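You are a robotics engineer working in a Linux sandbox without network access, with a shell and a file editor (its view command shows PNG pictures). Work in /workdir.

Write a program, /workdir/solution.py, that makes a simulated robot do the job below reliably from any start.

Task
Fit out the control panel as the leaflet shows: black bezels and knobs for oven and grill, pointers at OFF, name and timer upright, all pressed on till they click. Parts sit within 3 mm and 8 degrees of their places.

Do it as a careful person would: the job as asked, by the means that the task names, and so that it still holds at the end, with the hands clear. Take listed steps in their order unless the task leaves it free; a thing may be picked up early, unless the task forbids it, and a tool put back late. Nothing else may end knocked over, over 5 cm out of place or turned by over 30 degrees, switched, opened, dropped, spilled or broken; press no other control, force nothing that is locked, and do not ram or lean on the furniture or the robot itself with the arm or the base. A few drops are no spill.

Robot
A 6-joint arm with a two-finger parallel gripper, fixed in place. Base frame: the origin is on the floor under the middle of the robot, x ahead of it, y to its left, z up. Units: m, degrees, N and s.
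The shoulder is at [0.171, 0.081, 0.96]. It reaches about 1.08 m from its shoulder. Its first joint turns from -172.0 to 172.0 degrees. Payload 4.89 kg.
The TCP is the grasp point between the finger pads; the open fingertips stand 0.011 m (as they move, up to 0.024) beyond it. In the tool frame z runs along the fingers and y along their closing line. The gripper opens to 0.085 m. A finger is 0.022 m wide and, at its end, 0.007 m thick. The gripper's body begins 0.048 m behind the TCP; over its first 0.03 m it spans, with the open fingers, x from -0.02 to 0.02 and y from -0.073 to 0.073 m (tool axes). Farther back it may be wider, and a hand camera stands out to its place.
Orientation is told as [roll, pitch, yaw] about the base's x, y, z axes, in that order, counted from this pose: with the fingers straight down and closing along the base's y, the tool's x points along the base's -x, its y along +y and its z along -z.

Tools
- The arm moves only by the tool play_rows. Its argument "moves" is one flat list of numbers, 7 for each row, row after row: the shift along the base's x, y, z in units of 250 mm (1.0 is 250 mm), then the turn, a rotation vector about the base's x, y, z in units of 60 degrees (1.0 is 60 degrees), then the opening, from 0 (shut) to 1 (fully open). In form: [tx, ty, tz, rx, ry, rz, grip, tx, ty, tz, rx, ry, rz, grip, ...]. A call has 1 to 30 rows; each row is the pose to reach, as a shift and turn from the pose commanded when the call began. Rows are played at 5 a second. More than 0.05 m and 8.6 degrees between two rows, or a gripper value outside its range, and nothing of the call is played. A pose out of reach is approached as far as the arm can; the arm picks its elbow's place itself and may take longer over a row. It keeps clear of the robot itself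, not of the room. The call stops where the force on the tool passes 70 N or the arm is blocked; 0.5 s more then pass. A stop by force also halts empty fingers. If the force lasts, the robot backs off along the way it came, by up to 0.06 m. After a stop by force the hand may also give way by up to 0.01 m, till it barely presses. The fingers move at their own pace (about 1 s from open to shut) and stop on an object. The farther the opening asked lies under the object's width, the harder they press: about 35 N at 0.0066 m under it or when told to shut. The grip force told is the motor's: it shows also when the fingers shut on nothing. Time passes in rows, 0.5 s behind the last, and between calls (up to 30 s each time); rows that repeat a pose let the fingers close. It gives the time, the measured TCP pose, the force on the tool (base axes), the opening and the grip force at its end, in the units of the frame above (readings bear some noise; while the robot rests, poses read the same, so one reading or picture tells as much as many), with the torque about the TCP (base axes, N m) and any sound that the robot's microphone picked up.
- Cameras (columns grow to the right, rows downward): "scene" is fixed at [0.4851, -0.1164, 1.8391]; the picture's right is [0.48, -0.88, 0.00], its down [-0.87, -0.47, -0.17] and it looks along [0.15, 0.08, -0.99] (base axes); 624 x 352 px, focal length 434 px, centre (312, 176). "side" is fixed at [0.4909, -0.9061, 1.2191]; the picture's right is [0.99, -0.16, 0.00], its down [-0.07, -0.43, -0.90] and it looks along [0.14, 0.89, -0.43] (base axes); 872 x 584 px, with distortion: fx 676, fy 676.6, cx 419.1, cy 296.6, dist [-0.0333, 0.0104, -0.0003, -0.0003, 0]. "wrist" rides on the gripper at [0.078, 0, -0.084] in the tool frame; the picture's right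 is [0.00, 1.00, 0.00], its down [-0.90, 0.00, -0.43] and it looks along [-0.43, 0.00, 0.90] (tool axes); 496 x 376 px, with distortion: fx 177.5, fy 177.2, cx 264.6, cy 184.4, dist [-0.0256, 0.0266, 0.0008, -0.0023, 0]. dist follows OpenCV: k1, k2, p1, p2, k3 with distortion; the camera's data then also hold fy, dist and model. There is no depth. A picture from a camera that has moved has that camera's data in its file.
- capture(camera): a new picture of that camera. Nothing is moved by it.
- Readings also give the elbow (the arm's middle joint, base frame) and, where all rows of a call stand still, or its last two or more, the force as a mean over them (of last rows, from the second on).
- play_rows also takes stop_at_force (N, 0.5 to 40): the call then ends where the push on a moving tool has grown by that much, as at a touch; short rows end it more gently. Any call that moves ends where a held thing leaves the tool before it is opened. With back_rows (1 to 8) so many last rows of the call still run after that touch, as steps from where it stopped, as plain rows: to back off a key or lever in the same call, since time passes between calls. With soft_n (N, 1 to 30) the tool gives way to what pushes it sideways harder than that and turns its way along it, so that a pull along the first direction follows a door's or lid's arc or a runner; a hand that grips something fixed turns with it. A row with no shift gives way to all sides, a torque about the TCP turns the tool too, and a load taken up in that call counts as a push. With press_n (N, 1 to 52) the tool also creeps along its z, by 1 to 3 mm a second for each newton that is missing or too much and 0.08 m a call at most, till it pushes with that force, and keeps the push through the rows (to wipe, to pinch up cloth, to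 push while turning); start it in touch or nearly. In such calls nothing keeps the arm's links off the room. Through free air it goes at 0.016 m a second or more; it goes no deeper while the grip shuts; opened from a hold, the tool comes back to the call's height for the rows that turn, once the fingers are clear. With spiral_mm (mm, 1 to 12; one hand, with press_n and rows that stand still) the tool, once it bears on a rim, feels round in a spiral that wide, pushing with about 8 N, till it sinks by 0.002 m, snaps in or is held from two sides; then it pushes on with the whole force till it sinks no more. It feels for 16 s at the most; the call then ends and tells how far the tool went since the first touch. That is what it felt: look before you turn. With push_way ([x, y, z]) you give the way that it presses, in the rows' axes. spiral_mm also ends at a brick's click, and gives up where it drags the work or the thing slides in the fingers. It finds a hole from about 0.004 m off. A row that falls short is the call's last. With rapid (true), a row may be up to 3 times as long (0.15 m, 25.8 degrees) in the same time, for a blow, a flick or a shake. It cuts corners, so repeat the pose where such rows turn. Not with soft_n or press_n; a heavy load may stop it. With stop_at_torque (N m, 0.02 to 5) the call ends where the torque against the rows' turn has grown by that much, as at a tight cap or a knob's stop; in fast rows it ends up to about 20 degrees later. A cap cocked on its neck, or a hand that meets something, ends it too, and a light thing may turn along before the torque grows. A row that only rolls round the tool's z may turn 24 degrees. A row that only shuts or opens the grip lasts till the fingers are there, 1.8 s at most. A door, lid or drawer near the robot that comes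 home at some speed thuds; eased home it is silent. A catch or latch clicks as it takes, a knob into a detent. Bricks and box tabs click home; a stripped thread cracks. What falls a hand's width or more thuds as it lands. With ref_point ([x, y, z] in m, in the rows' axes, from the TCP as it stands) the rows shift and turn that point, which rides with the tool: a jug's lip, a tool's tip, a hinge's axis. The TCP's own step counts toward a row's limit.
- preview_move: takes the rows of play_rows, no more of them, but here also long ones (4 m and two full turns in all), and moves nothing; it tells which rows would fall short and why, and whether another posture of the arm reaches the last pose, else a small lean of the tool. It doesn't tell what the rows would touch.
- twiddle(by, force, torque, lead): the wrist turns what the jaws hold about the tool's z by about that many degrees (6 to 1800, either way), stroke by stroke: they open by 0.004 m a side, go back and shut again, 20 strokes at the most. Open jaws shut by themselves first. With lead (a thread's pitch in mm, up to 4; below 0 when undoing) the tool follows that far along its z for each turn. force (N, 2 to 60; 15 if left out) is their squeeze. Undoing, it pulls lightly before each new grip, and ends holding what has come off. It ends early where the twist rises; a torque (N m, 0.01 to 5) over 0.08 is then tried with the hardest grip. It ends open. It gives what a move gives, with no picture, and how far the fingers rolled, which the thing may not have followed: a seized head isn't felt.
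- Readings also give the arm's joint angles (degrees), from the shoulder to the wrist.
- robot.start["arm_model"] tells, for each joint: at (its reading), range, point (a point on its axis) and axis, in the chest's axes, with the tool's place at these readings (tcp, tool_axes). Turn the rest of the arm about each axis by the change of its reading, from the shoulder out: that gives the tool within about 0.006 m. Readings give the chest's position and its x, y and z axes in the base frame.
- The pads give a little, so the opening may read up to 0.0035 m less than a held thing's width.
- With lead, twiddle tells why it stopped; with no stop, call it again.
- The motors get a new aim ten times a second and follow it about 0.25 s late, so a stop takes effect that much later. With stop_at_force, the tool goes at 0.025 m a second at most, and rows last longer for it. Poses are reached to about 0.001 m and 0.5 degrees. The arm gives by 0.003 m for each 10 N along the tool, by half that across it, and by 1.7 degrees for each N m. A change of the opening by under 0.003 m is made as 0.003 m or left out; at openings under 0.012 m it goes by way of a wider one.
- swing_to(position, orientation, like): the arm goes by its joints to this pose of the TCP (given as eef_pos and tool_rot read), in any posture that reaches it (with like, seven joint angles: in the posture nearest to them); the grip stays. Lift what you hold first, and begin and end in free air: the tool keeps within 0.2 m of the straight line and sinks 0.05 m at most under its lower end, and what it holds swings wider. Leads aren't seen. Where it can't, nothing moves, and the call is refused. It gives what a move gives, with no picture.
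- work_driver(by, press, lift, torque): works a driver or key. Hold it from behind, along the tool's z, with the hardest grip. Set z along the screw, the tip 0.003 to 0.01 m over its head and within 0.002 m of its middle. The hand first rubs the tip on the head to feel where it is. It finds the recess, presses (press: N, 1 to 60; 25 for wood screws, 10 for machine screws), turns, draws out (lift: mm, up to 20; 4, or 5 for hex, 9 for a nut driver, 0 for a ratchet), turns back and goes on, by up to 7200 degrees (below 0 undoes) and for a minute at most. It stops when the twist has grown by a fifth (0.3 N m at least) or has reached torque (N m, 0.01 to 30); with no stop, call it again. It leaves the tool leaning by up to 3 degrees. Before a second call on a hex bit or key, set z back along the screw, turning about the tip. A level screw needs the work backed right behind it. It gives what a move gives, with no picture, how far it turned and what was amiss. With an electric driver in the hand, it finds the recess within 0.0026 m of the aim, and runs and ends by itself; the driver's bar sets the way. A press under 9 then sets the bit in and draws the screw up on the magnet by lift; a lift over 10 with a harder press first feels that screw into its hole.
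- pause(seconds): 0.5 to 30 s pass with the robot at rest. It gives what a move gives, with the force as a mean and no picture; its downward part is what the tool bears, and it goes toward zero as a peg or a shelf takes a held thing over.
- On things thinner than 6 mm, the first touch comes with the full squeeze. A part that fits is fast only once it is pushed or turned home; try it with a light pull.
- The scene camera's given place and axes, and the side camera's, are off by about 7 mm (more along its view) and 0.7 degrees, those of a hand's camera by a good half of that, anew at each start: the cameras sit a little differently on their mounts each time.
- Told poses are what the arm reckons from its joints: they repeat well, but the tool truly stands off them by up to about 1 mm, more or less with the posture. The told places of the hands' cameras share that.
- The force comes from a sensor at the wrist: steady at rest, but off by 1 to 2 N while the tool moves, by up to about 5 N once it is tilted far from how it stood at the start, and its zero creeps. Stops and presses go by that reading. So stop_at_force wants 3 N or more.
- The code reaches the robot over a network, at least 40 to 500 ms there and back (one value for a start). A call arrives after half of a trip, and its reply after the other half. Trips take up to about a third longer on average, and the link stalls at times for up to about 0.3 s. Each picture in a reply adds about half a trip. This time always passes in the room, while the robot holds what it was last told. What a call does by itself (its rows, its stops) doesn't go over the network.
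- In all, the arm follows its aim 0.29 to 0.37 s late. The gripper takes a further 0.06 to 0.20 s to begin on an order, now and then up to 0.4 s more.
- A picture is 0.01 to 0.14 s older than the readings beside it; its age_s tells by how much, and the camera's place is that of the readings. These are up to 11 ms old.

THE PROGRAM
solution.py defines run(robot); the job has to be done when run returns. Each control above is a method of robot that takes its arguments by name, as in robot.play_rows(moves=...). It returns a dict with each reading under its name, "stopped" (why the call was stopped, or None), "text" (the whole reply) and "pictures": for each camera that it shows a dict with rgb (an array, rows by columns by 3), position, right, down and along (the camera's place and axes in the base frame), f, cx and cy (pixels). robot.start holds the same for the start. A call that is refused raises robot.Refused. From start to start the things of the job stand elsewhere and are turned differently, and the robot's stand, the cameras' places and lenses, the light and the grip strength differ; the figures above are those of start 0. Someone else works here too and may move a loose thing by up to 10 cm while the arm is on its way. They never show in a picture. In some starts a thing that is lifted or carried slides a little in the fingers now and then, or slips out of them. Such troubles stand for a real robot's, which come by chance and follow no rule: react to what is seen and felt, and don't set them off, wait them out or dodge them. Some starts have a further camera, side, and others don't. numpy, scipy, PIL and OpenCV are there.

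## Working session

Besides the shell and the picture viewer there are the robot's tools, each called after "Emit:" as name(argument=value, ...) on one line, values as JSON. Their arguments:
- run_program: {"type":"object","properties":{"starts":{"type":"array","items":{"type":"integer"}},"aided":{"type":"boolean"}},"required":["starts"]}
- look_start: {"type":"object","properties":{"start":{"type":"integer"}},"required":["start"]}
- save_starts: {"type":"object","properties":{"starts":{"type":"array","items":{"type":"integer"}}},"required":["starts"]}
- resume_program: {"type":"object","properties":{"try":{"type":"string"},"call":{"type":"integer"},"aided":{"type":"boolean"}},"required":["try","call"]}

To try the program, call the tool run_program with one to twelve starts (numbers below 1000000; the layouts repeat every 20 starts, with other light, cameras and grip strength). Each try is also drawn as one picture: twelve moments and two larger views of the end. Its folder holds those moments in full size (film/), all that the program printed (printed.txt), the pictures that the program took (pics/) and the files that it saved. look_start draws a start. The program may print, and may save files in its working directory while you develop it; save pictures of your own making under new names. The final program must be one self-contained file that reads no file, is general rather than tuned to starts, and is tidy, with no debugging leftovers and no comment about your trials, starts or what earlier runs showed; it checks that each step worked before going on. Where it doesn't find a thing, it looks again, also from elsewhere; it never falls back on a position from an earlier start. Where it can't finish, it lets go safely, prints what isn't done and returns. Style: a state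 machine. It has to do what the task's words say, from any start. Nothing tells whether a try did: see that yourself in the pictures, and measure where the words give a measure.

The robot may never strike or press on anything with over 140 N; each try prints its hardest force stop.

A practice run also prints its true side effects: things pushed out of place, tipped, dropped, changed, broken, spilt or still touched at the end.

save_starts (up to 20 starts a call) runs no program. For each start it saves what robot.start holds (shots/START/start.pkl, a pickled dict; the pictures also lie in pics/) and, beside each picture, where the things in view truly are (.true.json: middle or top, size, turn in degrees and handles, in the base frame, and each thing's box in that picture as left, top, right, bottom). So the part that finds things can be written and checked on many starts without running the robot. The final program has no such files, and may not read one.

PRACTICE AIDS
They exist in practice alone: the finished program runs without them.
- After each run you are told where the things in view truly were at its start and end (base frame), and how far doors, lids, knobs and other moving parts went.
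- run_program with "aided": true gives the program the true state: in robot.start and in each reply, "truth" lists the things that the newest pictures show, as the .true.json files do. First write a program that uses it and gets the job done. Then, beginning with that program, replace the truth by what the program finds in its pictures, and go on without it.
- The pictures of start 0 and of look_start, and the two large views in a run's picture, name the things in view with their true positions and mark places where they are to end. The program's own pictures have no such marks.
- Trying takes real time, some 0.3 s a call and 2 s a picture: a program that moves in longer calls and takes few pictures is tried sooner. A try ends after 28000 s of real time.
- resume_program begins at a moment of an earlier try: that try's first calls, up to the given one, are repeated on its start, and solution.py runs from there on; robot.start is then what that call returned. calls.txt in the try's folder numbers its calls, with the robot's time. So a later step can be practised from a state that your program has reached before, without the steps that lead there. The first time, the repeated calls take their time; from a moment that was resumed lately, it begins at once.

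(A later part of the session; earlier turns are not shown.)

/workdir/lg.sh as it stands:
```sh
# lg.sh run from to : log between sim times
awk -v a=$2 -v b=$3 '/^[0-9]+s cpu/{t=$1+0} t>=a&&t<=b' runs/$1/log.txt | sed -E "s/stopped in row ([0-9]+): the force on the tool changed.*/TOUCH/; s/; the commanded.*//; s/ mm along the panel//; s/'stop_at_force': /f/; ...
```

```bash
cd /workdir; bash lg.sh 012_start63 1140 1332 | cut -c1-220 | head -120; sed -n 100,130p src/60_grasps.py | head -0; sed -n 88,128p src/60_grasps.py; cat src/42_parts.py
```

```text
1149s cpu341 GRASP brass knob at -190 pinch0 cost1.0 lean0>0 open25 rise0.0
    call 1  err (0.20 0.11 -0.29) 0.22 F (-0.10 -0.50 -0.20) w 25.2 
    call 8 {f7} err (-0.00 -0.39 0.51) 0.24 F (0.20 -0.30 0.10) w 25.2 
    call 1  err (0.00 0.00 -0.10) 0.10 F (-0.50 -0.30 0.00) w 12.9 
1155s cpu341 LIFT brass knob at -190
    call 5 {f12} err (-0.40 0.30 0.30) 0.10 F (-0.70 -0.70 -1.0) w 12.9 
1156s cpu341 CARRY brass knob at -190
    call 30  err (-0.24 -0.28 -0.20) 0.30 F (-0.30 0.10 -1.0) w 12.9 
1163s cpu341 INSERT brass knob at -190
    call 6 {f5} err (0.56 -0.38 5.0) 0.33 F (-0.40 -0.60 -0.90) w 12.9 TOUCH
    call 6 {'press_n': 10, 'spiral_mm': 4} err (0.70 -2.2 -3.7) 2.6 F (-0.90 11.8 7.0) w 12.9 
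    inserted (1.3 -2.6 1.3)
    call 1  err (-0.20 0.00 0.50) 0.10 F (-0.10 -0.40 -0.20) w 25.2 
    call 1  err (0.19 -3.7 -3.2) 0.71 F (-0.40 -0.40 -0.20) w 25.2 
1187s cpu341 PRESS brass knob at -190
    call 2  err (-0.02 -0.53 -0.12) 0.14 F (-0.60 -1.1 0.00) w 0.00 
    call 8 {f4} err (0.18 -0.73 4.7) 0.10 F (-0.30 -0.30 0.70) w 0.00 TOUCH
    call 6 {'press_n': 30} err (0.10 0.50 -1.3) 0.14 F (-7.7 0.00 29.1) w 0.00  heard: snap
    pressed 30 (0.28 -0.23 -0.62) 1
    call 2  err (-0.30 -0.10 -15.6) 0.10 F (-0.40 -0.40 -0.30) w 0.00 
1193s cpu341 CHOOSE brass knob at -190
1193s cpu342 PLAN_PART brass knob at -260
1193s cpu348 LOOK brass knob at -260 rss469
    call 6  err (-0.03 -0.37 -0.08) 0.32 F (-0.50 -0.40 -0.50) w 51.3 
    call 5  err (0.47 1.2 -0.18) 0.33 F (-0.80 -0.80 -0.10) w 51.3 
    call 4  err (-0.40 -0.59 0.79) 0.31 F (-0.10 -0.40 0.20) w 51.3 
    still brass knob 0.69 0.46 0.76
    part brass knob (735.1 14.3 753.5) tilt 125.6 yaw -179.6 0.73 0.40 False True d025_look_brass_knob.png
1205s cpu359 GRASP brass knob at -260 pinchRESCUE cost0.8 lean5>5 open51 REST
    call 1  err (0.14 0.60 -0.34) 0.66 F (-0.30 -0.10 0.10) w 51.3 
    call 10 {f7} err (-0.26 -0.20 -0.02) 0.13 F (-0.20 -0.80 0.40) w 51.3 
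    call 1  err (-0.10 0.00 0.10) 0.59 F (0.30 -0.80 0.40) w 38.8 
1222s cpu359 LIFT brass knob at -260
    call 5 {f12} err (0.00 0.00 -0.30) 0.10 F (-0.30 -0.70 -0.80) w 38.8 
1224s cpu359 CARRY brass knob at -260
    call 5  err (0.05 -0.74 0.33) 0.23 F (0.00 -0.70 -0.90) w 38.8 
1226s cpu359 SET_DOWN brass knob at -260
    call 15 {f4} err (0.05 0.06 2.2) 0.21 F (0.50 -0.40 0.70) w 38.8 TOUCH
    call 1  err (0.00 0.00 0.00) 0.00 F (0.00 -0.80 0.10) w 51.7 
    call 1  err (0.41 0.15 -0.10) 0.00 F (-0.20 -0.40 -0.70) w 51.7 
1232s cpu359 CHOOSE brass knob at -260
1232s cpu360 PLAN_PART brass knob at -260
1232s cpu365 LOOK brass knob at -260 rss524
    call 5  err (-0.01 -0.36 -0.00) 0.22 F (0.20 -0.50 -0.20) w 54.4 
    call 5  err (-0.04 1.0 0.19) 0.10 F (-0.60 -1.1 -0.10) w 54.4 
    call 5  err (-0.50 -0.77 -0.53) 0.12 F (-0.10 -0.40 -0.70) w 54.4 
    still brass knob 0.90 0.45 2.0
    part brass knob (607.3 14.3 765.4) tilt 126.3 yaw 176.3 0.90 0.45 False True d026_look_brass_knob.png
1243s cpu374 GRASP brass knob at -260 pinchRESCUE cost0.8 lean6>6 open53 REST
    call 1  err (0.15 0.08 0.39) 0.15 F (0.00 -0.90 -0.50) w 54.4 
    call 9 {f7} err (-0.05 0.08 -0.41) 0.15 F (-0.80 -0.50 0.20) w 54.4 
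    call 1  err (0.10 0.00 0.30) 0.30 F (-0.70 -0.10 0.60) w 38.8 
1258s cpu374 LIFT brass knob at -260
    call 5 {f12} err (0.00 0.20 -0.30) 0.00 F (-0.30 -0.80 -0.90) w 38.8 
1260s cpu374 CARRY brass knob at -260
    call 2  err (-0.00 -0.59 0.14) 0.16 F (-0.90 -0.80 -0.90) w 38.8 
1261s cpu374 SET_DOWN brass knob at -260
    call 15 {f4} err (-0.20 0.41 2.3) 0.16 F (-0.60 -0.40 -0.30) w 38.8 TOUCH
    call 1  err (0.00 0.00 -0.10) 0.00 F (-0.40 -0.70 -0.50) w 53.7 
    call 1  err (0.20 -0.20 0.10) 0.00 F (-0.30 -0.40 -0.30) w 53.7 
1267s cpu374 CHOOSE brass knob at -260
1267s cpu374 PLAN_PART brass knob at -260
1267s cpu380 LOOK brass knob at -260 rss571
    call 5  err (0.19 0.34 0.29) 0.44 F (-0.10 -0.20 -0.40) w 53.7 
    call 5  err (-0.14 0.11 -0.01) 0.24 F (-0.50 -1.1 -0.20) w 53.7 
    call 5  err (0.02 -0.68 -0.15) 0.35 F (-0.40 -0.70 -0.20) w 53.7 
    still brass knob 0.90 0.47 4.3
    part brass knob (607.1 14.8 765.3) tilt 126.7 yaw 170.6 0.92 0.45 False True d027_look_brass_knob.png
1278s cpu389 GRASP brass knob at -260 pinchRESCUE cost0.8 lean7>7 open51 REST
    call 2  err (-0.39 0.18 0.05) 0.34 F (0.10 -0.50 -0.20) w 50.3 
    call 9 {f7} err (0.31 0.88 -0.15) 0.44 F (-0.40 -0.60 0.30) w 50.3 
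    call 1  err (-0.10 -0.10 0.10) 0.10 F (-0.10 -0.60 0.40) w 38.8 
1293s cpu389 LIFT brass knob at -260
    call 5 {f12} err (-0.20 0.10 -0.30) 0.10 F (-0.30 -0.70 -0.70) w 38.8 
1295s cpu389 CARRY brass knob at -260
    call 5  err (0.12 -0.10 -0.20) 0.07 F (-0.20 -0.90 -0.60) w 38.8 
1297s cpu389 SET_DOWN brass knob at -260
    call 15 {f4} err (0.22 -0.10 2.2) 0.07 F (0.30 -0.20 0.50) w 38.8 TOUCH
    call 1  err (0.00 0.00 0.00) 0.00 F (-0.30 -0.40 0.10) w 51.7 
    call 1  err (0.21 0.05 0.30) 0.00 F (-0.50 -0.60 -0.20) w 51.7 
1303s cpu389 CHOOSE brass knob at -260
1303s cpu389 PLAN_PART brass knob at -260
1303s cpu395 LOOK brass knob at -260 rss589
    call 5  err (0.19 -0.91 -0.10) 0.46 F (-0.20 -0.30 -0.40) w 51.7 
    call 5  err (-0.62 -0.08 -0.20) 0.22 F (-0.30 -0.80 -0.20) w 51.7 
    call 5  err (0.66 -0.60 0.16) 0.34 F (0.20 -0.30 -0.30) w 51.7 
    still brass knob 0.93 0.45 2.1
    part brass knob (612.9 116.2 764.6) tilt 126.7 yaw 176.9 0.93 0.45 False True d028_look_brass_knob.png
1315s cpu404 GRASP brass knob at -260 pinchRESCUE cost0.8 lean7>7 open53 REST
    call 1  err (0.25 0.55 0.54) 0.14 F (-0.30 -0.80 -0.40) w 51.7 
    call 9 {f7} err (-0.45 -0.35 -0.36) 0.35 F (-0.10 -0.40 -0.20) w 51.7 
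    call 1  err (-0.10 0.00 0.00) 0.00 F (-0.20 -0.50 -0.30) w 38.4 
1330s cpu404 LIFT brass knob at -260
    call 5 {f12} err (-0.10 0.10 -0.20) 0.00 F (-0.30 -0.90 -1.0) w 38.4 
1331s cpu405 CARRY brass knob at -260
    call 2  err (0.36 -0.56 -0.47) 0.40 F (-0.40 -0.70 -1.3) w 38.4 
1332s cpu405 SET_DOWN brass knob at -260
    call 15 {f4} err (-0.24 0.34 1.5) 0.10 F (-0.20 -0.40 0.00) w 38.4 TOUCH
    call 1  err (0.00 0.00 0.00) 0.00 F (-0.30 -0.40 -0.10) w 53.0 
    call 1  err (0.19 -0.24 -0.20) 0.10 F (0.10 -1.2 -0.50) w 53.0 
        behind = terrain.room(here, back, [3])[0]
        slanted = np.abs(here[:, 2, 1]) > 0.1
        on_the_way = terrain.room(shifted(here[slanted], 0.02 * backing(here[slanted])), fingers, [1])[0]
        behind[slanted] = np.where(on_the_way > MM, behind[slanted], 0)
        cost = (0.5 * MM > room[1:]).T @ (0.9, 0.4, 0.1) + 0.2 * (room[0] < 1.2 * MM) + 0.5 * (behind < 0.012)
        cost += (np.arccos(np.minimum(-here[:, 2, 2], 1)) / 0.9) ** 2 + 3 * here[:, 2, 1] ** 2
        cost += 0.04 * np.abs(posture(here)[0][:, 3])
        for mishap in terrain.mishaps:
            alike = (here[:, :3, 2] @ mishap[:3, 2] > 0.98) & (np.abs(here[:, :3, 1] @ mishap[:3, 1]) > 0.95)
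            cost += 0.6 * alike * (np.linalg.norm((here - mishap)[:, :3, 3], axis=1) < 0.02)
        costs_here[some] = np.where(behind > 4 * MM, cost, np.inf)
    return costs


# ---------------------------------------------------------------- grasps and plans

GOOD_ENOUGH, REGRASP_COST = 4.5, 1.0


@cache
def grasps_for(kind, pinch):
    """Tool poses in the part's frame that take it by a pinch, and how poor a hold each of them gives."""
    low, high, width = np.array(pinch.low) * MM, np.array(pinch.high) * MM, pinch.width * MM
    counts = np.minimum(np.round((high - low) / (0.5 * MM)), 24).astype(int) + 1
    patch = np.stack(np.meshgrid(*map(np.linspace, low, high, counts)), -1).reshape(-1, 3)
    centre, reach = (low + high) / 2, max(10.5 * MM, np.linalg.norm(high - low) / 4)
    x, z = (a.reshape(-1, 1) for a in np.meshgrid(np.linspace(-reach, reach, 7), np.arange(-7, 15, 1.25) * MM))
    poses, costs = [], []
    for side in (1, -1):
        for angle in np.arange(0, 360, 15 if pinch.rough else 7.5):
            rotation = turn(pinch.axis, angle) @ frame_along(side * pinch.axis)[:, [1, 2, 0]]
            touch, skin = (patch - centre) @ rotation, (kind.edge_points[0] - centre) @ rotation
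            bite = np.minimum(PAD_HALF_WIDTH - np.abs(touch[:, 0] - x), z - touch[:, 2])
            held = bite > 0.7 * MM
            count = np.maximum(held.sum(1, keepdims=True), 1)
            middle = held @ touch / count
            spread = np.sqrt(12 * np.maximum(held @ touch ** 2 / count - middle ** 2, 0).sum(1))
            lever = np.linalg.norm((middle - (kind.middle - centre) @ rotation)[:, ::2], axis=1)
            wider = np.abs(skin[:, 1]) > width / 2 + (0.02 if pinch.rough else 1.2 * MM)
            in_the_way = np.where(wider, (np.abs(skin[:, 0] - x) < 0.012) & (skin[:, 2] < z + MM),
                                  (np.abs(skin[:, 0] - x) < 0.022) & (skin[:, 2] < z - 0.036))


# ---------------------------------------------------------------- the parts
# A part's frame is that of the panel once it is fitted: z out of the panel, y toward OFF and the top of its print.

X, Y, Z = np.eye(3)
FACE_UP, FACE_DOWN = (0, 0, 1), (0, 0, -1)
ON_SIDES, ON_ENDS = [(0, 1, 0), (0, -1, 0)], [(1, 0, 0), (-1, 0, 0)]
LEANING = [(0, 0.6, 1), (0.6, 0, 1), (0, -0.6, 1), (-0.6, 0, 1)]


def half_turns(height):
    """The moves that leave a box as it was whose centre is at this height (mm)."""
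    centre = UP * height * MM
    rotations = [np.eye(3)] + [turn(axis, 180) for axis in np.eye(3)]
    return [pose_of(centre - rotation @ centre, rotation) for rotation in rotations]


@dataclass(eq=False)
class Pinch:
    """A way to hold a part: the axis along which the jaws close, the width between them, and two corners
    of the patch, midway between the jaws, on which they may bear (all in mm)."""

    axis: np.ndarray
    width: float
    low: tuple
    high: tuple
    handicap: float = 0.0
    rough: bool = False  # the part may swivel in it, so it only serves to move the part into the open


def round_pinches(cap_width, cap_top, stem_width, top):
    """Pinches for a cap on a stem: across the cap, across the stem, and askew or end to end as it lies."""
    askew = [Pinch(turn(Y, angle) @ X, cap_width + 3, (0, -2, 5), (0, 2, 5), 3, True) for angle in (-50, -25, 25, 50)]
    return [Pinch(X, cap_width, (0, 0, 0), (0, 0, cap_top)), Pinch(X, stem_width, (0, 0, -8), (0, 0, -1), 0.5),
            Pinch(Z, top + 10, (-2, -2, top / 2 - 5), (2, 2, top / 2 - 5), 2, True), *askew]


@dataclass(eq=False)
class Kind(Shape):
    """One kind of part.  Ways of lying are given as the direction in its frame that points up."""

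    name: str
    solids: list
    pinches: list
    rests: list                     # the ways in which it lies still on level ground
    other_ups: list                 # further ways of lying that are looked for
    twins: list = None              # moves that leave its body as it was; None for any turn about its z
    hole: Solid = None
    lettering: tuple = ()           # lines on its face: text, left, right, bottom, top (mm), 1 if light, -1 if dark
    press_openings: tuple = (0, 0)  # of the fingers that press it home, with the jaws along x and along y
    clicks: bool = True
    loose = True

    def resting(self, rotation):
        """Poses with this rotation and the middle over the origin, on the plane z = 0 or with the stem sunk in it."""
        x, y, _ = -rotation @ self.middle
        standing = -(self.corners @ rotation[2]).min()
        sunk = rotation[2, 2] > 0.999 and standing > MM
        return [pose_of((x, y, z), rotation) for z in ([standing, 0] if sunk else [standing])]

    @cached_property
    def lying(self):
        """Rough poses for all ways of lying."""
        ups = []
        for up in unit(np.array(self.rests + self.other_ups, float)):
            if all(twin[:3, :3] @ up @ other < 0.98 for other in ups for twin in self.twins or [np.eye(4)]):
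                ups.append(up)
        return np.array([pose for up in ups for yaw in range(0, 1 if not self.twins and abs(up[2]) == 1 else 360, 24)
                         for pose in self.resting(turn(UP, yaw) @ frame_along(up).T)])


def lamp_kind(name, colour):
    return Kind(name, [Solid(lathed((8, 0), (8, 4)), BRASS),
                       Solid(lathed((7, 4), (7, 10), (5.2, 11.5), (2, 12.5)), colour),
                       Solid(lathed((2.8, -10), (4, -8), (4, 0)), BLACK)],
                round_pinches(15.5, 10, 8, 12.5), rests=[ON_SIDES[0], (0, 1, -0.17)], other_ups=[FACE_UP])


def bezel_kind(name, colour):
    return Kind(name, [Solid(lathed((27, 0), (27, 7), (25, 9), sides=36), colour)],
                [Pinch(X, 54, (0, 0, 0), (0, 0, 7))], rests=[FACE_UP], other_ups=[(0, 0.4, 1), ON_SIDES[0]],
                hole=Solid(lathed((11, -0.05), (11, 9.05))), press_openings=(30, 30), clicks=False)


def knob_kind(name, colour, stripe):
    bar = [(side * (x - inset), y - math.copysign(inset, y), z) for z, inset in ((14, 0), (28, 0.7))
           for x, y in ((6.5, -17), (6.5, 9), (2.6, 21.2)) for side in (-1, 1)]
    return Kind(name, [Solid(lathed((19.5, 0), (19.5, 3.5)), colour),
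                       Solid(lathed((18, 3.5), (18, 12), (16.5, 14)), colour), Solid(np.array(bar) * MM, colour),
                       Solid(block(3, 19, 27.9, 28.1, y=9.5), stripe)],
                [Pinch(X, 13, (0, -15, 15), (0, 9, 28)),
                 *[Pinch(turn(Z, angle) @ X, 38, (0, 0, 0), (0, 0, 12), 1.5) for angle in (0, -28, 28, -55, 55)]],
                rests=[FACE_UP], other_ups=[*LEANING, FACE_DOWN, (1, 0, -1), (-1, 0, -1)], twins=[np.eye(4)])


BUTTON = Kind("button", [Solid(lathed((11, 0), (11, 4)), BRASS),
                         Solid(lathed((10, 4), (10, 10.5), (7, 13), (3, 14)), WHITE),
                         Solid(lathed((4, -10), (5, -8), (5, 0)), BLACK)],
              round_pinches(21.5, 10.5, 10, 14), rests=[ON_SIDES[0], FACE_UP, FACE_DOWN], other_ups=[])
TIMER = Kind("timer", [Solid(block(56, 30, 0, 22, bevel=1.3), BLACK)],
             [Pinch(Y, 30, (-28, 0, 0), (28, 0, 22)), Pinch(X, 56, (0, -15, 0), (0, 15, 22), 0.2),
              Pinch(Z, 22, (-28, -15, 11), (28, 15, 11), 0.2)],
             rests=[FACE_UP, FACE_DOWN, *ON_SIDES, *ON_ENDS], other_ups=LEANING, twins=half_turns(11),
             lettering=(("12:00", -19, 19, -3, 8.5, 1), ("TIMER", -9.5, 9.5, -10.5, -5.5, 1)), clicks=False)
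NAME = Kind("name plate", [Solid(block(80, 20, 0, 8, bevel=0.7), BRASS),
                           *[Solid(lathed((2.5, -10), (2.5, 0), x=x, sides=12), BRASS) for x in (-30, 30)]],
            [Pinch(Y, 20, (-40, 0, 0), (40, 0, 8)), Pinch(X, 80, (0, -10, 0), (0, 10, 8)),
             Pinch(Z, 8, (-25, -10, 4), (25, 10, 4), 0.5)],
            rests=[FACE_UP, FACE_DOWN, *ON_SIDES], other_ups=LEANING, twins=half_turns(4),
            lettering=(("ELDERVANE", -32.5, 32, -3.2, 4.2, -1),))
FRAME = Kind("timer frame", [Solid(block(69, 43, 0, 11), BRASS)],
             [Pinch(Y, 43, (-34, 0, 0), (34, 0, 11)), Pinch(X, 69, (0, -21, 0), (0, 21, 11), 0.1)],
             rests=[FACE_UP], other_ups=[LEANING[0], ON_SIDES[0]], twins=half_turns(5.5),
             hole=Solid(block(57, 31, -0.05, 11.05)), press_openings=(57, 31))
RED_LAMP, ORANGE_LAMP = lamp_kind("red lamp", RED), lamp_kind("orange lamp", ORANGE)
BLACK_BEZEL, BRASS_BEZEL = bezel_kind("black bezel", BLACK), bezel_kind("brass bezel", BRASS)
BLACK_KNOB, BRASS_KNOB = knob_kind("black knob", BLACK, WHITE), knob_kind("brass knob", BRASS, BLACK)
KINDS = [BUTTON, TIMER, RED_LAMP, ORANGE_LAMP, NAME, BLACK_BEZEL, BRASS_BEZEL, FRAME, BLACK_KNOB, BRASS_KNOB]
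```

```bash
cd /workdir; ls runs/012_start63 | head -80; cat src/40_shapes.py
```

```text
bench.pkl
calls.txt
d001_look_button.png
d002_look_timer.png
d003_look_red_lamp.png
d004_look_red_lamp.png
d005_look_red_lamp.png
d006_look_red_lamp.png
d007_look_orange_lamp.png
d008_look_name_plate.png
d009_look_black_bezel.png
d010_look_black_bezel.png
d011_look_brass_bezel.png
d012_look_brass_bezel.png
d013_look_brass_bezel.png
d014_look_brass_bezel.png
d015_look_brass_bezel.png
d016_look_timer_frame.png
d017_look_black_knob.png
d018_look_black_knob.png
d019_look_brass_knob.png
d020_look_brass_knob.png
d021_look_brass_knob.png
d022_look_brass_knob.png
d023_look_brass_knob.png
d024_look_brass_knob.png
d025_look_brass_knob.png
d026_look_brass_knob.png
d027_look_brass_knob.png
d028_look_brass_knob.png
d029_look_brass_knob.png
d030_look_brass_knob.png
d031_look_brass_knob.png
d032_look_brass_knob.png
d033_look_brass_knob.png
d034_look_brass_knob.png
d035_look_brass_knob.png
d036_look_brass_knob.png
d037_look_brass_knob.png
d038_look_brass_knob.png
d039_look_brass_knob.png
d040_look_brass_knob.png
d041_look_brass_knob.png
d042_look_brass_knob.png
d043_look_brass_knob.png
d044_look_brass_knob.png
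d045_look_brass_knob.png
d046_look_brass_knob.png
d047_look_brass_knob.png
d048_look_brass_knob.png
d049_look_brass_knob.png
d050_look_brass_knob.png
d051_look_brass_knob.png
d052_look_brass_knob.png
d053_look_brass_knob.png
film
film.png
log.txt
pics
printed.txt
solution.py
views.pkl


# ---------------------------------------------------------------- shapes

BRASS, BLACK, WHITE, RED, ORANGE, WOOD, FELT, ENAMEL, KNOWN = range(9)


def lathed(*profile, x=0.0, y=0.0, sides=24):
    """Corner points of a turned piece, from (radius, height) pairs in mm."""
    angles = (np.arange(sides) + 0.5) * 2 * math.pi / sides
    return np.array([(x + r * math.cos(a), y + r * math.sin(a), z) for r, z in profile for a in angles]) * MM


def block(length, width, bottom, top, x=0.0, y=0.0, bevel=0.0):
    """Corner points of a box given in mm."""
    levels = sorted({(bottom, bevel), (bottom + bevel, 0), (top - bevel, 0), (top, bevel)})
    return np.array([(x + a * (length / 2 - inset), y + b * (width / 2 - inset), z)
                     for a in (-1, 1) for b in (-1, 1) for z, inset in levels]) * MM


class Solid:
    """A convex piece of one material."""

    def __init__(self, points, material=KNOWN):
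        hull = ConvexHull(points)
        self.points, self.material = points, material
        self.planes = np.unique(hull.equations.round(7), axis=0).astype(np.float32)
        self.edges = []
        for face, neighbours in enumerate(hull.neighbors):
            for corner, other in enumerate(neighbours):
                normals = hull.equations[[face, other], :3]
                if face < other and normals[0] @ normals[1] < 0.9999:
                    self.edges.append((*points[np.delete(hull.simplices[face], corner)], *normals))

    def span(self, origins, rays):
        """How far along each ray it enters and leaves the piece."""
        outside = np.float32(origins) @ self.planes[:, :3].T + self.planes[:, 3]
        rate = np.float32(rays) @ self.planes[:, :3].T
        reach = -outside / np.where(np.abs(rate) < 1e-9, 1e-9, rate)
        return np.where(rate <= -1e-9, reach, -np.inf).max(-1), np.where(rate > -1e-9, reach, np.inf).min(-1)


def sphere_points(count):
    height = 1 - (2 * np.arange(count) + 1) / count
    around, radius = np.arange(count) * math.pi * (3 - math.sqrt(5)), np.sqrt(1 - height ** 2)
    return np.column_stack([radius * np.cos(around), radius * np.sin(around), height])


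def frame_along(direction):
    """A rotation whose z axis is this direction."""
    z = unit(direction)
    x = unit(np.cross(z, (0, 1, 0) if abs(z[1]) < 0.8 else (1, 0, 0)))
    return np.column_stack([x, np.cross(z, x), z])


def evenly(weights, count):
    """Indices that sample a list evenly by its weights."""
    return np.searchsorted(np.cumsum(weights), (np.arange(count) + 0.5) / count * weights.sum())


class Shape:
    """Convex pieces less an optional hole, with the edges and faces that show from each direction."""

    DIRECTIONS = sphere_points(400)
    EDGE_SAMPLES, FACE_SAMPLES = 128, 96
    hole, loose = None, False

    def __init__(self, *solids):
        self.solids = list(solids)

    @cached_property
    def corners(self):
        return np.vstack([solid.points for solid in self.solids])

    @cached_property
    def middle(self):
        return (self.corners.min(0) + self.corners.max(0)) / 2

    @cached_property
    def radius(self):
        return float(np.linalg.norm(self.corners - self.middle, axis=1).max())

    def cast(self, origins, rays, solids=None):
        """Distance along each ray to the shape (inf for a miss) and the material met."""
        distance, material = np.full(rays.shape[:-1], np.inf, np.float32), np.full(rays.shape[:-1], KNOWN, np.uint8)
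        into, out_of = self.hole.span(origins, rays) if self.hole else (np.inf, -np.inf)
        for solid in solids or self.solids:
            enter, leave = solid.span(origins, rays)
            enter = np.maximum(enter, 0)
            enter = np.where((into <= enter) & (enter < out_of), out_of, enter)
            nearer = (enter < leave) & (enter < distance)
            distance[nearer], material[nearer] = enter[nearer], solid.material
        return distance, material

    @cached_property
    def edge_points(self):
        """Points along all edges: place, tangent, the normals of the two faces, and the length they stand for."""
        samples = []
        for solid in self.solids + ([self.hole] if self.hole else []):
            for start, end, first, second in solid.edges:
                length = np.linalg.norm(end - start)
                count = math.ceil(length / (0.06 * self.radius))
                samples += [(start + (end - start) * (i + 0.5) / count, (end - start) / length, first, second,
                             length / count) for i in range(count)]
        return [np.array(column) for column in zip(*samples)]

    def aspect(self, direction):
        """Samples of the edges and the faces that show from a direction, with their length and area."""
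        standoff = 0.12 + 2 * self.radius
        eye = self.middle + standoff * direction
        points, tangents, first, second, lengths = self.edge_points
        rays = unit(eye - points)
        crease = (first * second).sum(1) < 0.8
        outline = (first * rays).sum(1) * (second * rays).sum(1) < 0
        weights = lengths * np.linalg.norm(np.cross(tangents, rays), axis=1) * (crease | outline)
        some = weights > 0
        weights[some] *= np.isinf(self.cast(points[some] + 0.4 * MM * rays[some], rays[some])[0])
        picks = evenly(weights, self.EDGE_SAMPLES)
        facing = pose_of(eye, frame_along(-direction))
        local = apply(inverse(facing), self.corners)
        low, high = (local[:, :2] / local[:, 2:]).min(0), (local[:, :2] / local[:, 2:]).max(0)
        spread = np.column_stack([(np.arange(377) + 0.5) / 377, np.arange(377) * 233 / 377 % 1])
        rays = np.column_stack([low + spread * (high - low), np.ones(377)]) @ facing[:3, :3].T
        distance, material = self.cast(eye, rays)
        hits = np.flatnonzero(np.isfinite(distance))
        area = np.prod(high - low) * standoff ** 2 * len(hits) / 377
        hits = hits[np.argsort(material[hits], kind="stable")][evenly(np.ones(len(hits)), self.FACE_SAMPLES)]
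        return (points[picks], tangents[picks], weights.sum(),
                eye + rays[hits] * distance[hits, None], material[hits], area)

    @cached_property
    def aspects(self):
        return [np.array(column, np.float32) for column in zip(*map(self.aspect, self.DIRECTIONS))]

    def seen_from(self, poses, eyes):
        """Index into `aspects` for each pose and eye."""
        return ((apply(inverse(poses), eyes) - self.middle) @ self.DIRECTIONS.T).argmax(-1)
```

View /workdir/runs/012_start63/d030_look_brass_knob.png

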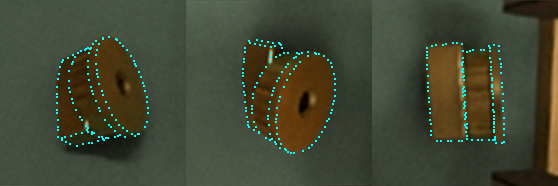

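```bash
cd /workdir; bash lg.sh 012_start63 940 1142 | cut -c1-220 | grep -v "^    call [0-9]*  err.*w [0-9.]* $"; echo; bash lg.sh 012_start63 150 330 | cut -c1-220 | grep -v "^    call [0-9]*  err.*w [0-9.]* $"
```

```text
943s cpu294 GRASP brass knob at 20 pinch0 cost0.9 lean0>0 open25 rise0.0
    call 8 {f7} err (0.42 -0.50 0.01) 0.25 F (-0.10 -0.70 0.20) w 24.8 
952s cpu294 LIFT brass knob at 20
    call 5 {f12} err (-0.30 0.20 -0.30) 0.10 F (-0.40 -0.70 -0.50) w 12.9 
954s cpu294 CARRY brass knob at 20
957s cpu294 INSERT brass knob at 20
    call 7 {f5} err (-0.48 -0.52 1.7) 0.15 F (-0.30 -0.70 0.50) w 12.9 TOUCH
    inserted (-0.48 -0.52 1.7)
961s cpu294 PRESS brass knob at 20
    call 8 {f4} err (0.05 -0.35 4.7) 0.24 F (-0.20 -0.30 1.2) w 0.00 TOUCH
    call 6 {'press_n': 30} err (-0.10 -0.10 -1.2) 0.22 F (-9.7 0.70 29.9) w 0.00  heard: snap
    pressed 30 (-0.05 -0.45 -0.52) 1
968s cpu294 CHOOSE brass knob at 20
968s cpu295 PLAN_PART brass knob at -50
968s cpu295 LOOK brass knob at -50 rss438
    still brass knob 0.71 0.54 0.81
    still brass knob 0.87 0.61 0.63
    part brass knob (596.4 -377.0 766.1) tilt 0.00 yaw -30.7 0.87 0.61 True True d020_look_brass_knob.png
975s cpu299 GRASP brass knob at -50 pinch0 cost0.9 lean0>0 open25 rise0.0
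    call 9 {f7} err (-0.44 0.14 -0.79) 0.37 F (-0.40 -0.10 0.10) w 24.8 
983s cpu299 LIFT brass knob at -50
    call 5 {f12} err (0.00 -0.10 0.40) 0.00 F (-0.20 -0.30 -0.20) w 0.00 stopped in row 5: the held thing left the tool
986s cpu299 CARRY brass knob at -50
986s cpu299 SEARCH brass knob at -50
    still brass knob 0.78 0.52 0.55
998s cpu310 CHOOSE brass knob at -50
998s cpu310 PLAN_PART brass knob at -50
998s cpu311 LOOK brass knob at -50 rss438
    still brass knob 0.73 0.55 1.1
    still brass knob 0.88 0.60 0.56
    part brass knob (595.7 -376.2 766.1) tilt 0.00 yaw -30.5 0.84 0.61 True True d021_look_brass_knob.png
1017s cpu315 GRASP brass knob at -50 pinch0 cost0.9 lean0>0 open25 rise0.0
    call 9 {f7} err (-0.14 -0.57 0.21) 0.10 F (-0.60 -0.10 0.50) w 24.5 
1026s cpu315 LIFT brass knob at -50
    call 5 {f12} err (0.20 0.10 -0.60) 0.00 F (-0.50 -0.30 -0.30) w 12.9 
1027s cpu315 CARRY brass knob at -50
1031s cpu315 INSERT brass knob at -50
    call 7 {f5} err (-0.20 -0.80 14.4) 0.32 F (1.3 -2.9 -1.6) w 12.9 TOUCH
    call 6 {'press_n': 10, 'spiral_mm': 4} err (2.6 -0.40 -8.5) 3.1 F (-7.6 1.6 7.5) w 12.9 
    inserted (2.4 -1.2 5.9)
1053s cpu315 PRESS brass knob at -50
    call 8 {f4} err (0.43 -0.34 4.7) 0.22 F (-0.20 0.20 1.0) w 0.00 TOUCH
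    call 6 {'press_n': 30} err (-0.40 0.10 -1.2) 0.10 F (-7.5 1.7 29.9) w 0.00  heard: snap
    pressed 30 (0.03 -0.24 -0.52) 1
1060s cpu315 CHOOSE brass knob at -50
1060s cpu315 PLAN_PART brass knob at -120
1060s cpu316 LOOK brass knob at -120 rss438
    still brass knob 0.88 0.58 1.1
    part brass knob (674.4 -199.0 766.0) tilt 0.00 yaw -158.9 0.83 0.59 True True d022_look_brass_knob.png
1067s cpu319 GRASP brass knob at -120 pinch0 cost0.9 lean0>0 open25 rise0.0
    call 9 {f7} err (0.36 -0.25 -0.29) 0.20 F (0.00 -0.40 0.30) w 24.8 
1074s cpu319 LIFT brass knob at -120
    call 5 {f12} err (-0.10 0.10 -0.20) 0.10 F (-0.20 -0.50 -0.70) w 12.9 
1076s cpu319 CARRY brass knob at -120
1080s cpu319 INSERT brass knob at -120
    call 7 {f5} err (0.05 -0.80 1.4) 0.18 F (-0.90 -0.70 3.3) w 12.9 
    inserted (0.05 -0.80 1.4)
1084s cpu319 PRESS brass knob at -120
    call 8 {f4} err (0.20 -0.43 4.6) 0.21 F (-0.40 -0.70 1.2) w 0.00 TOUCH
    call 6 {'press_n': 30} err (-0.10 -0.10 -1.1) 0.14 F (-8.6 0.00 30.3) w 0.00  heard: snap
    pressed 30 (0.10 -0.53 -0.52) 1
1091s cpu319 CHOOSE brass knob at -120
1091s cpu319 PLAN_PART brass knob at -190
1091s cpu320 LOOK brass knob at -190 rss444
    still brass knob 0.68 0.56 1.3
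    part brass knob (683.7 -94.2 766.1) tilt 0.00 yaw 30.0 0.73 0.55 True True d023_look_brass_knob.png
1100s cpu326 GRASP brass knob at -190 pinch0 cost1.0 lean0>0 open25 rise0.0
    call 9 {f7} err (0.07 0.52 0.11) 0.26 F (-0.20 -0.20 -0.20) w 24.8 
1110s cpu326 LIFT brass knob at -190
    call 5 {f12} err (-0.20 0.20 0.00) 0.10 F (-0.70 -0.30 -0.60) w 12.9 
1112s cpu326 CARRY brass knob at -190
    call 18  err (-42.1 -63.9 25.1) 36.4 F (-0.20 -0.10 0.30) w 0.00 stopped in row 13: the held thing left the tool
1116s cpu326 SEARCH brass knob at -190
1128s cpu339 CHOOSE brass knob at -190
1128s cpu339 PLAN_PART brass knob at -190
1128s cpu339 LOOK brass knob at -190 rss444
    still brass knob 0.71 0.54 1.0
    part brass knob (569.2 -303.5 766.1) tilt 0.00 yaw 61.7 0.76 0.55 True True d024_look_brass_knob.png

150s cpu88 LIFT timer at 105
    call 5 {f12} err (-0.20 0.00 -0.60) 0.00 F (0.30 -0.20 -0.50) w 29.9 
152s cpu88 CARRY timer at 105
154s cpu88 INSERT timer at 105
    call 12 {f5} err (0.15 0.03 9.4) 0.14 F (0.00 0.20 -0.40) w 29.9 TOUCH
    call 6 {'press_n': 10, 'spiral_mm': 4} err (-0.80 0.70 -9.5) 1.0 F (0.00 0.40 1.8) w 29.9 stopped in row 6: it sank and bears again, or is held from two sides
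    inserted (-0.65 0.73 -0.10)
166s cpu88 PRESS timer at 105
    call 8 {f4} err (0.25 0.21 3.0) 0.30 F (-0.30 0.10 1.0) w 0.00 TOUCH
    call 6 {'press_n': 30} err (-0.10 0.10 -0.20) 0.10 F (-7.9 3.0 29.8) w 0.00 
    pressed 30 (0.15 0.31 -1.2) 0
175s cpu88 CHOOSE timer at 105
175s cpu89 PLAN_PART red lamp at 260
175s cpu92 LOOK red lamp at 260 rss348
    still red lamp 0.65 0.38 1.4
    still black bezel 0.58 0.71 1.7
    still black bezel 0.80 0.66 0.38
    part red lamp (655.0 170.1 759.9) tilt 90.0 yaw 125.2 0.62 0.39 True True d003_look_red_lamp.png
184s cpu98 GRASP red lamp at 260 pinch1 cost9.2 lean23>22 open16 REST
    call 8 {f7} err (0.24 -0.07 0.16) 0.25 F (-0.40 0.60 -0.10) w 16.0 
195s cpu98 LIFT red lamp at 260
    call 5 {f12} err (-0.20 0.10 -0.60) 0.00 F (-0.50 0.00 -0.70) w 7.5 
197s cpu98 CARRY red lamp at 260
199s cpu98 SET_DOWN red lamp at 260
    call 15 {f4} err (0.34 -0.29 2.1) 0.23 F (-0.50 0.70 -0.10) w 7.5 TOUCH
205s cpu98 CHOOSE red lamp at 260
205s cpu98 PLAN_PART red lamp at 260
205s cpu101 LOOK red lamp at 260 rss357
    still brass bezel 0.88 0.66 0.21
    still black bezel 0.70 0.66 0.65
    still brass bezel 0.86 0.72 1.1
    still brass bezel 0.86 0.82 1.9
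    still red lamp 0.64 0.39 1.5
    part red lamp (636.2 302.5 759.9) tilt 90.0 yaw 118.9 0.67 0.37 True True d004_look_red_lamp.png
214s cpu111 GRASP red lamp at 260 pinch0 cost4.7 lean38>52 open28 rise5.5
    call 9 {f7} err (-0.41 -0.62 -0.24) 0.26 F (-0.60 0.80 -0.50) w 27.5 
229s cpu111 LIFT red lamp at 260
    call 5 {f12} err (0.10 0.00 0.20) 0.10 F (-0.90 1.1 -0.60) w 15.0 
231s cpu112 CARRY red lamp at 260
    call 18  err (-137.4 400.4 18.7) 58.6 F (0.10 -0.20 -0.10) w 0.00 stopped in row 8: the held thing left the tool
234s cpu112 SEARCH red lamp at 260
    still orange lamp 0.77 0.53 2.7
    still brass bezel 0.86 0.81 1.5
244s cpu137 CHOOSE red lamp at 260
244s cpu137 PLAN_PART red lamp at 260
244s cpu137 SURVEY red lamp at 260
327s cpu177 CHOOSE red lamp at 260
    found orange lamp (671.3 -8.2 765.3) 0.00 0.72 0.54 True True
    found red lamp (637.6 242.0 759.9) 90.0 0.62 0.27 True True
    found brass knob (569.3 -303.5 766.0) 0.00 0.83 0.51 True True
    found name plate (712.2 -482.4 753.4) 15.5 0.78 0.59 False True
    found black knob (596.8 -209.4 766.1) 0.00 0.66 0.58 True True
    found black knob (637.4 -513.2 761.2) 30.1 0.82 0.51 False True
    found brass knob (620.2 -131.8 766.1) 0.00 0.86 0.58 True True
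    found brass knob (596.5 -377.2 766.1) 0.00 0.89 0.56 True True
    found timer frame (674.1 -362.0 757.5) 0.00 0.83 0.72 True True
    found brass bezel (604.0 246.8 756.5) 0.00 0.91 0.77 True True
    found brass knob (674.3 -199.0 766.0) 0.00 0.87 0.56 True True
    found black bezel (600.2 163.1 756.5) 0.00 0.62 0.67 True True
    found brass knob (683.5 -94.5 766.0) 0.00 0.75 0.53 True True
    found brass bezel (695.0 316.8 756.5) 0.00 0.90 0.65 True True
    found brass bezel (601.4 -22.3 756.5) 0.00 0.90 0.69 True True
    found brass bezel (596.7 79.0 756.5) 0.00 0.89 0.77 True True
    found black bezel (681.8 243.5 756.5) 0.00 0.71 0.68 True True
327s cpu177 PLAN_PART red lamp at 260
327s cpu180 LOOK red lamp at 260 rss383
    still red lamp 0.58 0.39 2.1
    still brass bezel 0.87 0.70 0.57
    still black bezel 0.77 0.60 0.31
    part red lamp (637.7 241.8 759.9) tilt 90.0 yaw 133.3 0.60 0.36 True True d005_look_red_lamp.png
```

```bash
cd /workdir; cat runs/012_start76/printed.txt | tail -20; bash lg.sh 012_start76 0 100 | grep found; bash lg.sh 012_start76 1040 1170 | cut -c1-220
```

```text
1s cpu1 SURVEY 
642s cpu191 SEARCH brass bezel at -50
1139s cpu274 SEARCH brass knob at -190
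1222s cpu291 SURVEY brass knob at -260
1296s cpu314 SURVEY brass knob at -260
1401s cpu339 SURVEY brass knob at -260
1508s cpu363 SURVEY brass knob at -260
1607s cpu387 SURVEY brass knob at -260
1710s cpu415 SURVEY brass knob at -260
1820s cpu438 SURVEY brass knob at -260
1868s cpu443 LEAVE 
undone ['brass knob at -260 mm along the panel'] tries [1, 1, 1, 2, 2, 1, 1, 1, 2, 1, 1, 1, 1, 1, 1, 1, 1, 1, 2, 35] rss 529
    found red lamp (824.3 72.0 765.4) 0.00 0.66 0.53 True True
    found orange lamp (855.8 107.0 759.9) 90.0 0.65 0.34 True True
    found brass knob (699.3 -284.7 762.8) 40.7 0.65 0.42 False True
    found brass knob (698.0 -363.2 762.4) 33.7 0.65 0.46 False True
    found button (841.2 186.6 764.0) 0.00 0.79 0.59 True True
    found brass knob (747.3 -125.4 766.0) 0.00 0.72 0.57 True True
    found timer frame (824.7 -362.1 757.5) 0.00 0.79 0.73 True True
    found name plate (859.9 -481.4 750.7) 12.3 0.70 0.53 False True
    found black knob (772.8 -500.7 765.8) 0.00 0.79 0.57 True True
    found brass bezel (835.4 345.9 756.5) 0.00 0.91 0.62 True True
    found brass knob (824.9 -198.7 766.1) 0.00 0.75 0.57 True True
    found timer (782.5 -292.9 763.0) 0.00 0.52 0.58 True True
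    found black knob (760.7 -220.0 766.1) 0.00 0.73 0.59 True True
    found black bezel (824.4 240.0 756.5) 0.00 0.75 0.69 True True
    found brass knob (839.1 -101.1 766.0) 0.00 0.72 0.53 True True
    found brass bezel (746.2 240.1 756.5) 0.00 0.87 0.79 True True
    found brass bezel (712.2 350.1 756.5) 0.00 0.80 0.67 True True
    found brass bezel (746.3 -11.8 756.5) 0.00 0.91 0.80 True True
    found brass bezel (746.3 72.1 756.5) 0.00 0.90 0.79 True True
    found black bezel (764.4 149.0 756.5) 0.00 0.72 0.67 True True
1041s cpu264 GRASP brass knob at -50 pinch0 cost0.9 lean0>0 open25 rise0.0
    call 1  err (0.66 0.19 -0.99) 0.36 F (0.20 0.00 -0.20) w 24.7 
    call 8 {f7} err (-0.34 -0.01 0.81) 0.26 F (-0.20 0.40 0.10) w 24.7 
    call 1  err (0.10 0.00 0.00) 0.10 F (0.30 0.30 0.00) w 12.7 
1050s cpu264 LIFT brass knob at -50
    call 5 {f12} err (-0.30 -0.10 -0.40) 0.00 F (0.70 0.50 -1.4) w 12.7 
1052s cpu265 CARRY brass knob at -50
    call 12  err (0.41 -0.01 0.50) 0.35 F (0.20 0.20 -0.80) w 12.7 
1056s cpu265 INSERT brass knob at -50
    call 7 {f5} err (-0.09 -0.31 11.1) 0.40 F (-1.0 0.60 -1.0) w 12.7 TOUCH
    call 6 {'press_n': 10, 'spiral_mm': 4} err (-2.0 -0.40 -9.2) 1.0 F (1.0 0.40 1.3) w 12.7 stopped in row 6: it sank and bears again, or is held from two sides
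    inserted (-2.1 -0.71 1.9)
    call 1  err (0.00 0.00 0.10) 0.10 F (-0.10 0.50 -0.20) w 24.7 
    call 1  err (-0.20 0.10 -0.40) 0.14 F (0.40 0.70 -0.50) w 24.7 
1068s cpu265 PRESS brass knob at -50
    call 2  err (0.10 -0.15 0.02) 0.29 F (-0.20 0.30 -0.40) w 0.00 
    call 8 {f4} err (-0.10 -0.25 5.2) 0.46 F (-0.10 0.70 0.40) w 0.00 TOUCH
    call 6 {'press_n': 30} err (0.30 -0.20 -1.3) 0.32 F (-4.8 1.5 30.4) w 0.00  heard: snap
    pressed 30 (0.20 -0.45 -0.08) 1
    call 2  err (-0.10 0.00 -18.7) 0.22 F (0.50 0.40 -0.10) w 0.00 
1075s cpu265 CHOOSE brass knob at -50
1075s cpu265 PLAN_PART brass knob at -120
1075s cpu266 LOOK brass knob at -120 rss414
    call 15  err (-0.18 0.19 -0.12) 0.12 F (0.00 0.10 0.40) w 24.7 
    call 5  err (-0.08 -0.50 0.40) 0.27 F (0.00 0.20 -0.30) w 24.7 
    call 4  err (0.07 0.98 -0.39) 0.37 F (-0.60 0.40 -0.50) w 24.7 
    still brass knob 0.70 0.59 0.78
    part brass knob (839.1 -101.1 766.1) tilt 0.00 yaw 16.5 0.75 0.56 True True d021_look_brass_knob.png
1085s cpu270 GRASP brass knob at -120 pinch0 cost1.0 lean0>0 open25 rise0.0
    call 1  err (0.33 -0.77 -0.09) 0.15 F (-0.50 0.30 -0.70) w 24.7 
    call 8 {f7} err (-0.27 0.53 0.21) 0.15 F (-0.10 0.20 -0.30) w 24.7 
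    call 1  err (0.00 0.00 0.20) 0.50 F (-0.60 0.20 0.10) w 12.7 
1096s cpu270 LIFT brass knob at -120
    call 5 {f12} err (0.00 -0.30 -0.10) 0.00 F (0.00 0.10 -0.90) w 12.7 
1098s cpu270 CARRY brass knob at -120
    call 17  err (0.43 0.07 -0.80) 0.25 F (-0.10 0.50 -1.6) w 12.7 
1102s cpu270 INSERT brass knob at -120
    call 6 {f5} err (0.03 -0.23 1.4) 0.43 F (0.40 -1.0 0.90) w 12.7 
    inserted (0.03 -0.23 1.4)
    call 1  err (0.00 0.00 -0.80) 0.14 F (0.00 0.30 0.20) w 24.7 
    call 1  err (0.30 -0.06 0.10) 0.10 F (-0.10 -0.20 -0.30) w 24.7 
1107s cpu270 PRESS brass knob at -120
    call 2  err (-0.43 0.85 -0.38) 0.39 F (-0.70 0.10 -0.40) w 0.00 
    call 8 {f4} err (-0.23 -0.65 5.2) 0.39 F (0.20 0.60 0.70) w 0.00 TOUCH
    call 6 {'press_n': 30} err (-0.10 0.30 -1.4) 0.20 F (-4.2 0.90 28.7) w 0.00  heard: snap
    pressed 30 (-0.33 -0.35 -0.18) 1
    call 2  err (0.00 0.00 -18.6) 0.20 F (-0.20 0.70 -0.60) w 0.00 
1115s cpu271 CHOOSE brass knob at -120
1115s cpu271 PLAN_PART brass knob at -190
1115s cpu271 LOOK brass knob at -190 rss415
    call 13  err (-0.29 -0.43 0.38) 0.24 F (0.30 0.60 -0.80) w 24.7 
    call 5  err (0.78 0.53 -0.10) 0.10 F (-0.20 0.50 -0.90) w 24.7 
    call 8  err (-0.55 0.46 -0.20) 0.31 F (0.60 1.8 -0.70) w 24.7 
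    still brass knob 0.69 0.50 1.6
    still brass knob 0.65 0.53 1.3
    part brass knob (697.6 -363.2 762.7) tilt 33.5 yaw -59.6 0.66 0.51 False True d022_look_brass_knob.png
1125s cpu274 GRASP brass knob at -190 pinch0 cost1.8 lean40>8 open25 rise0.0
    call 1  err (-0.09 -0.68 -0.07) 0.15 F (0.40 1.8 -0.40) w 24.7 
    call 9 {f7} err (0.54 0.23 0.62) 0.15 F (1.1 1.9 -0.40) w 24.7 
    call 1  err (-0.10 0.10 -0.10) 0.00 F (1.2 1.8 -0.60) w 12.7 
1134s cpu274 LIFT brass knob at -190
    call 5 {f12} err (0.10 0.20 -0.40) 0.10 F (0.90 1.6 -1.8) w 12.7 
1136s cpu274 CARRY brass knob at -190
    call 17  err (-234.9 -421.1 26.0) 39.1 F (0.30 1.7 -0.80) w 0.00 stopped in row 5: the held thing left the tool
    call 1  err (0.00 -0.10 -0.10) 0.00 F (0.30 1.5 -1.1) w 0.00 
1139s cpu274 SEARCH brass knob at -190
    call 7  err (-0.20 0.50 -0.30) 0.00 F (0.00 0.30 -0.30) w 85.2 
    call 4  err (0.20 -0.10 0.60) 0.17 F (0.30 0.00 -0.30) w 85.2 
    call 4  err (0.60 -0.30 -0.30) 0.17 F (0.20 0.10 -0.10) w 85.2 
    call 5  err (-0.60 0.20 0.00) 0.14 F (0.00 0.20 0.10) w 85.2 
    call 4  err (-0.10 -0.40 -0.20) 0.60 F (-0.20 0.90 -0.20) w 85.2 
    call 4  err (-0.30 -0.30 0.20) 0.30 F (0.50 0.60 -0.50) w 85.2 
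    still brass knob 0.72 0.45 1.9
1153s cpu288 CHOOSE brass knob at -190
1153s cpu288 PLAN_PART brass knob at -190
1153s cpu288 LOOK brass knob at -190 rss422
    call 5  err (0.23 0.45 -0.50) 0.27 F (-0.10 0.50 0.00) w 25.2 
    call 5  err (0.19 0.43 0.40) 0.18 F (0.00 0.50 -0.30) w 25.2 
    call 8  err (-0.03 -0.37 -0.21) 0.32 F (0.30 1.2 -0.10) w 25.2 
    still brass knob 0.74 0.54 1.7
    part brass knob (699.1 -284.7 763.2) tilt 39.2 yaw -62.9 0.67 0.49 False True d023_look_brass_knob.png
```

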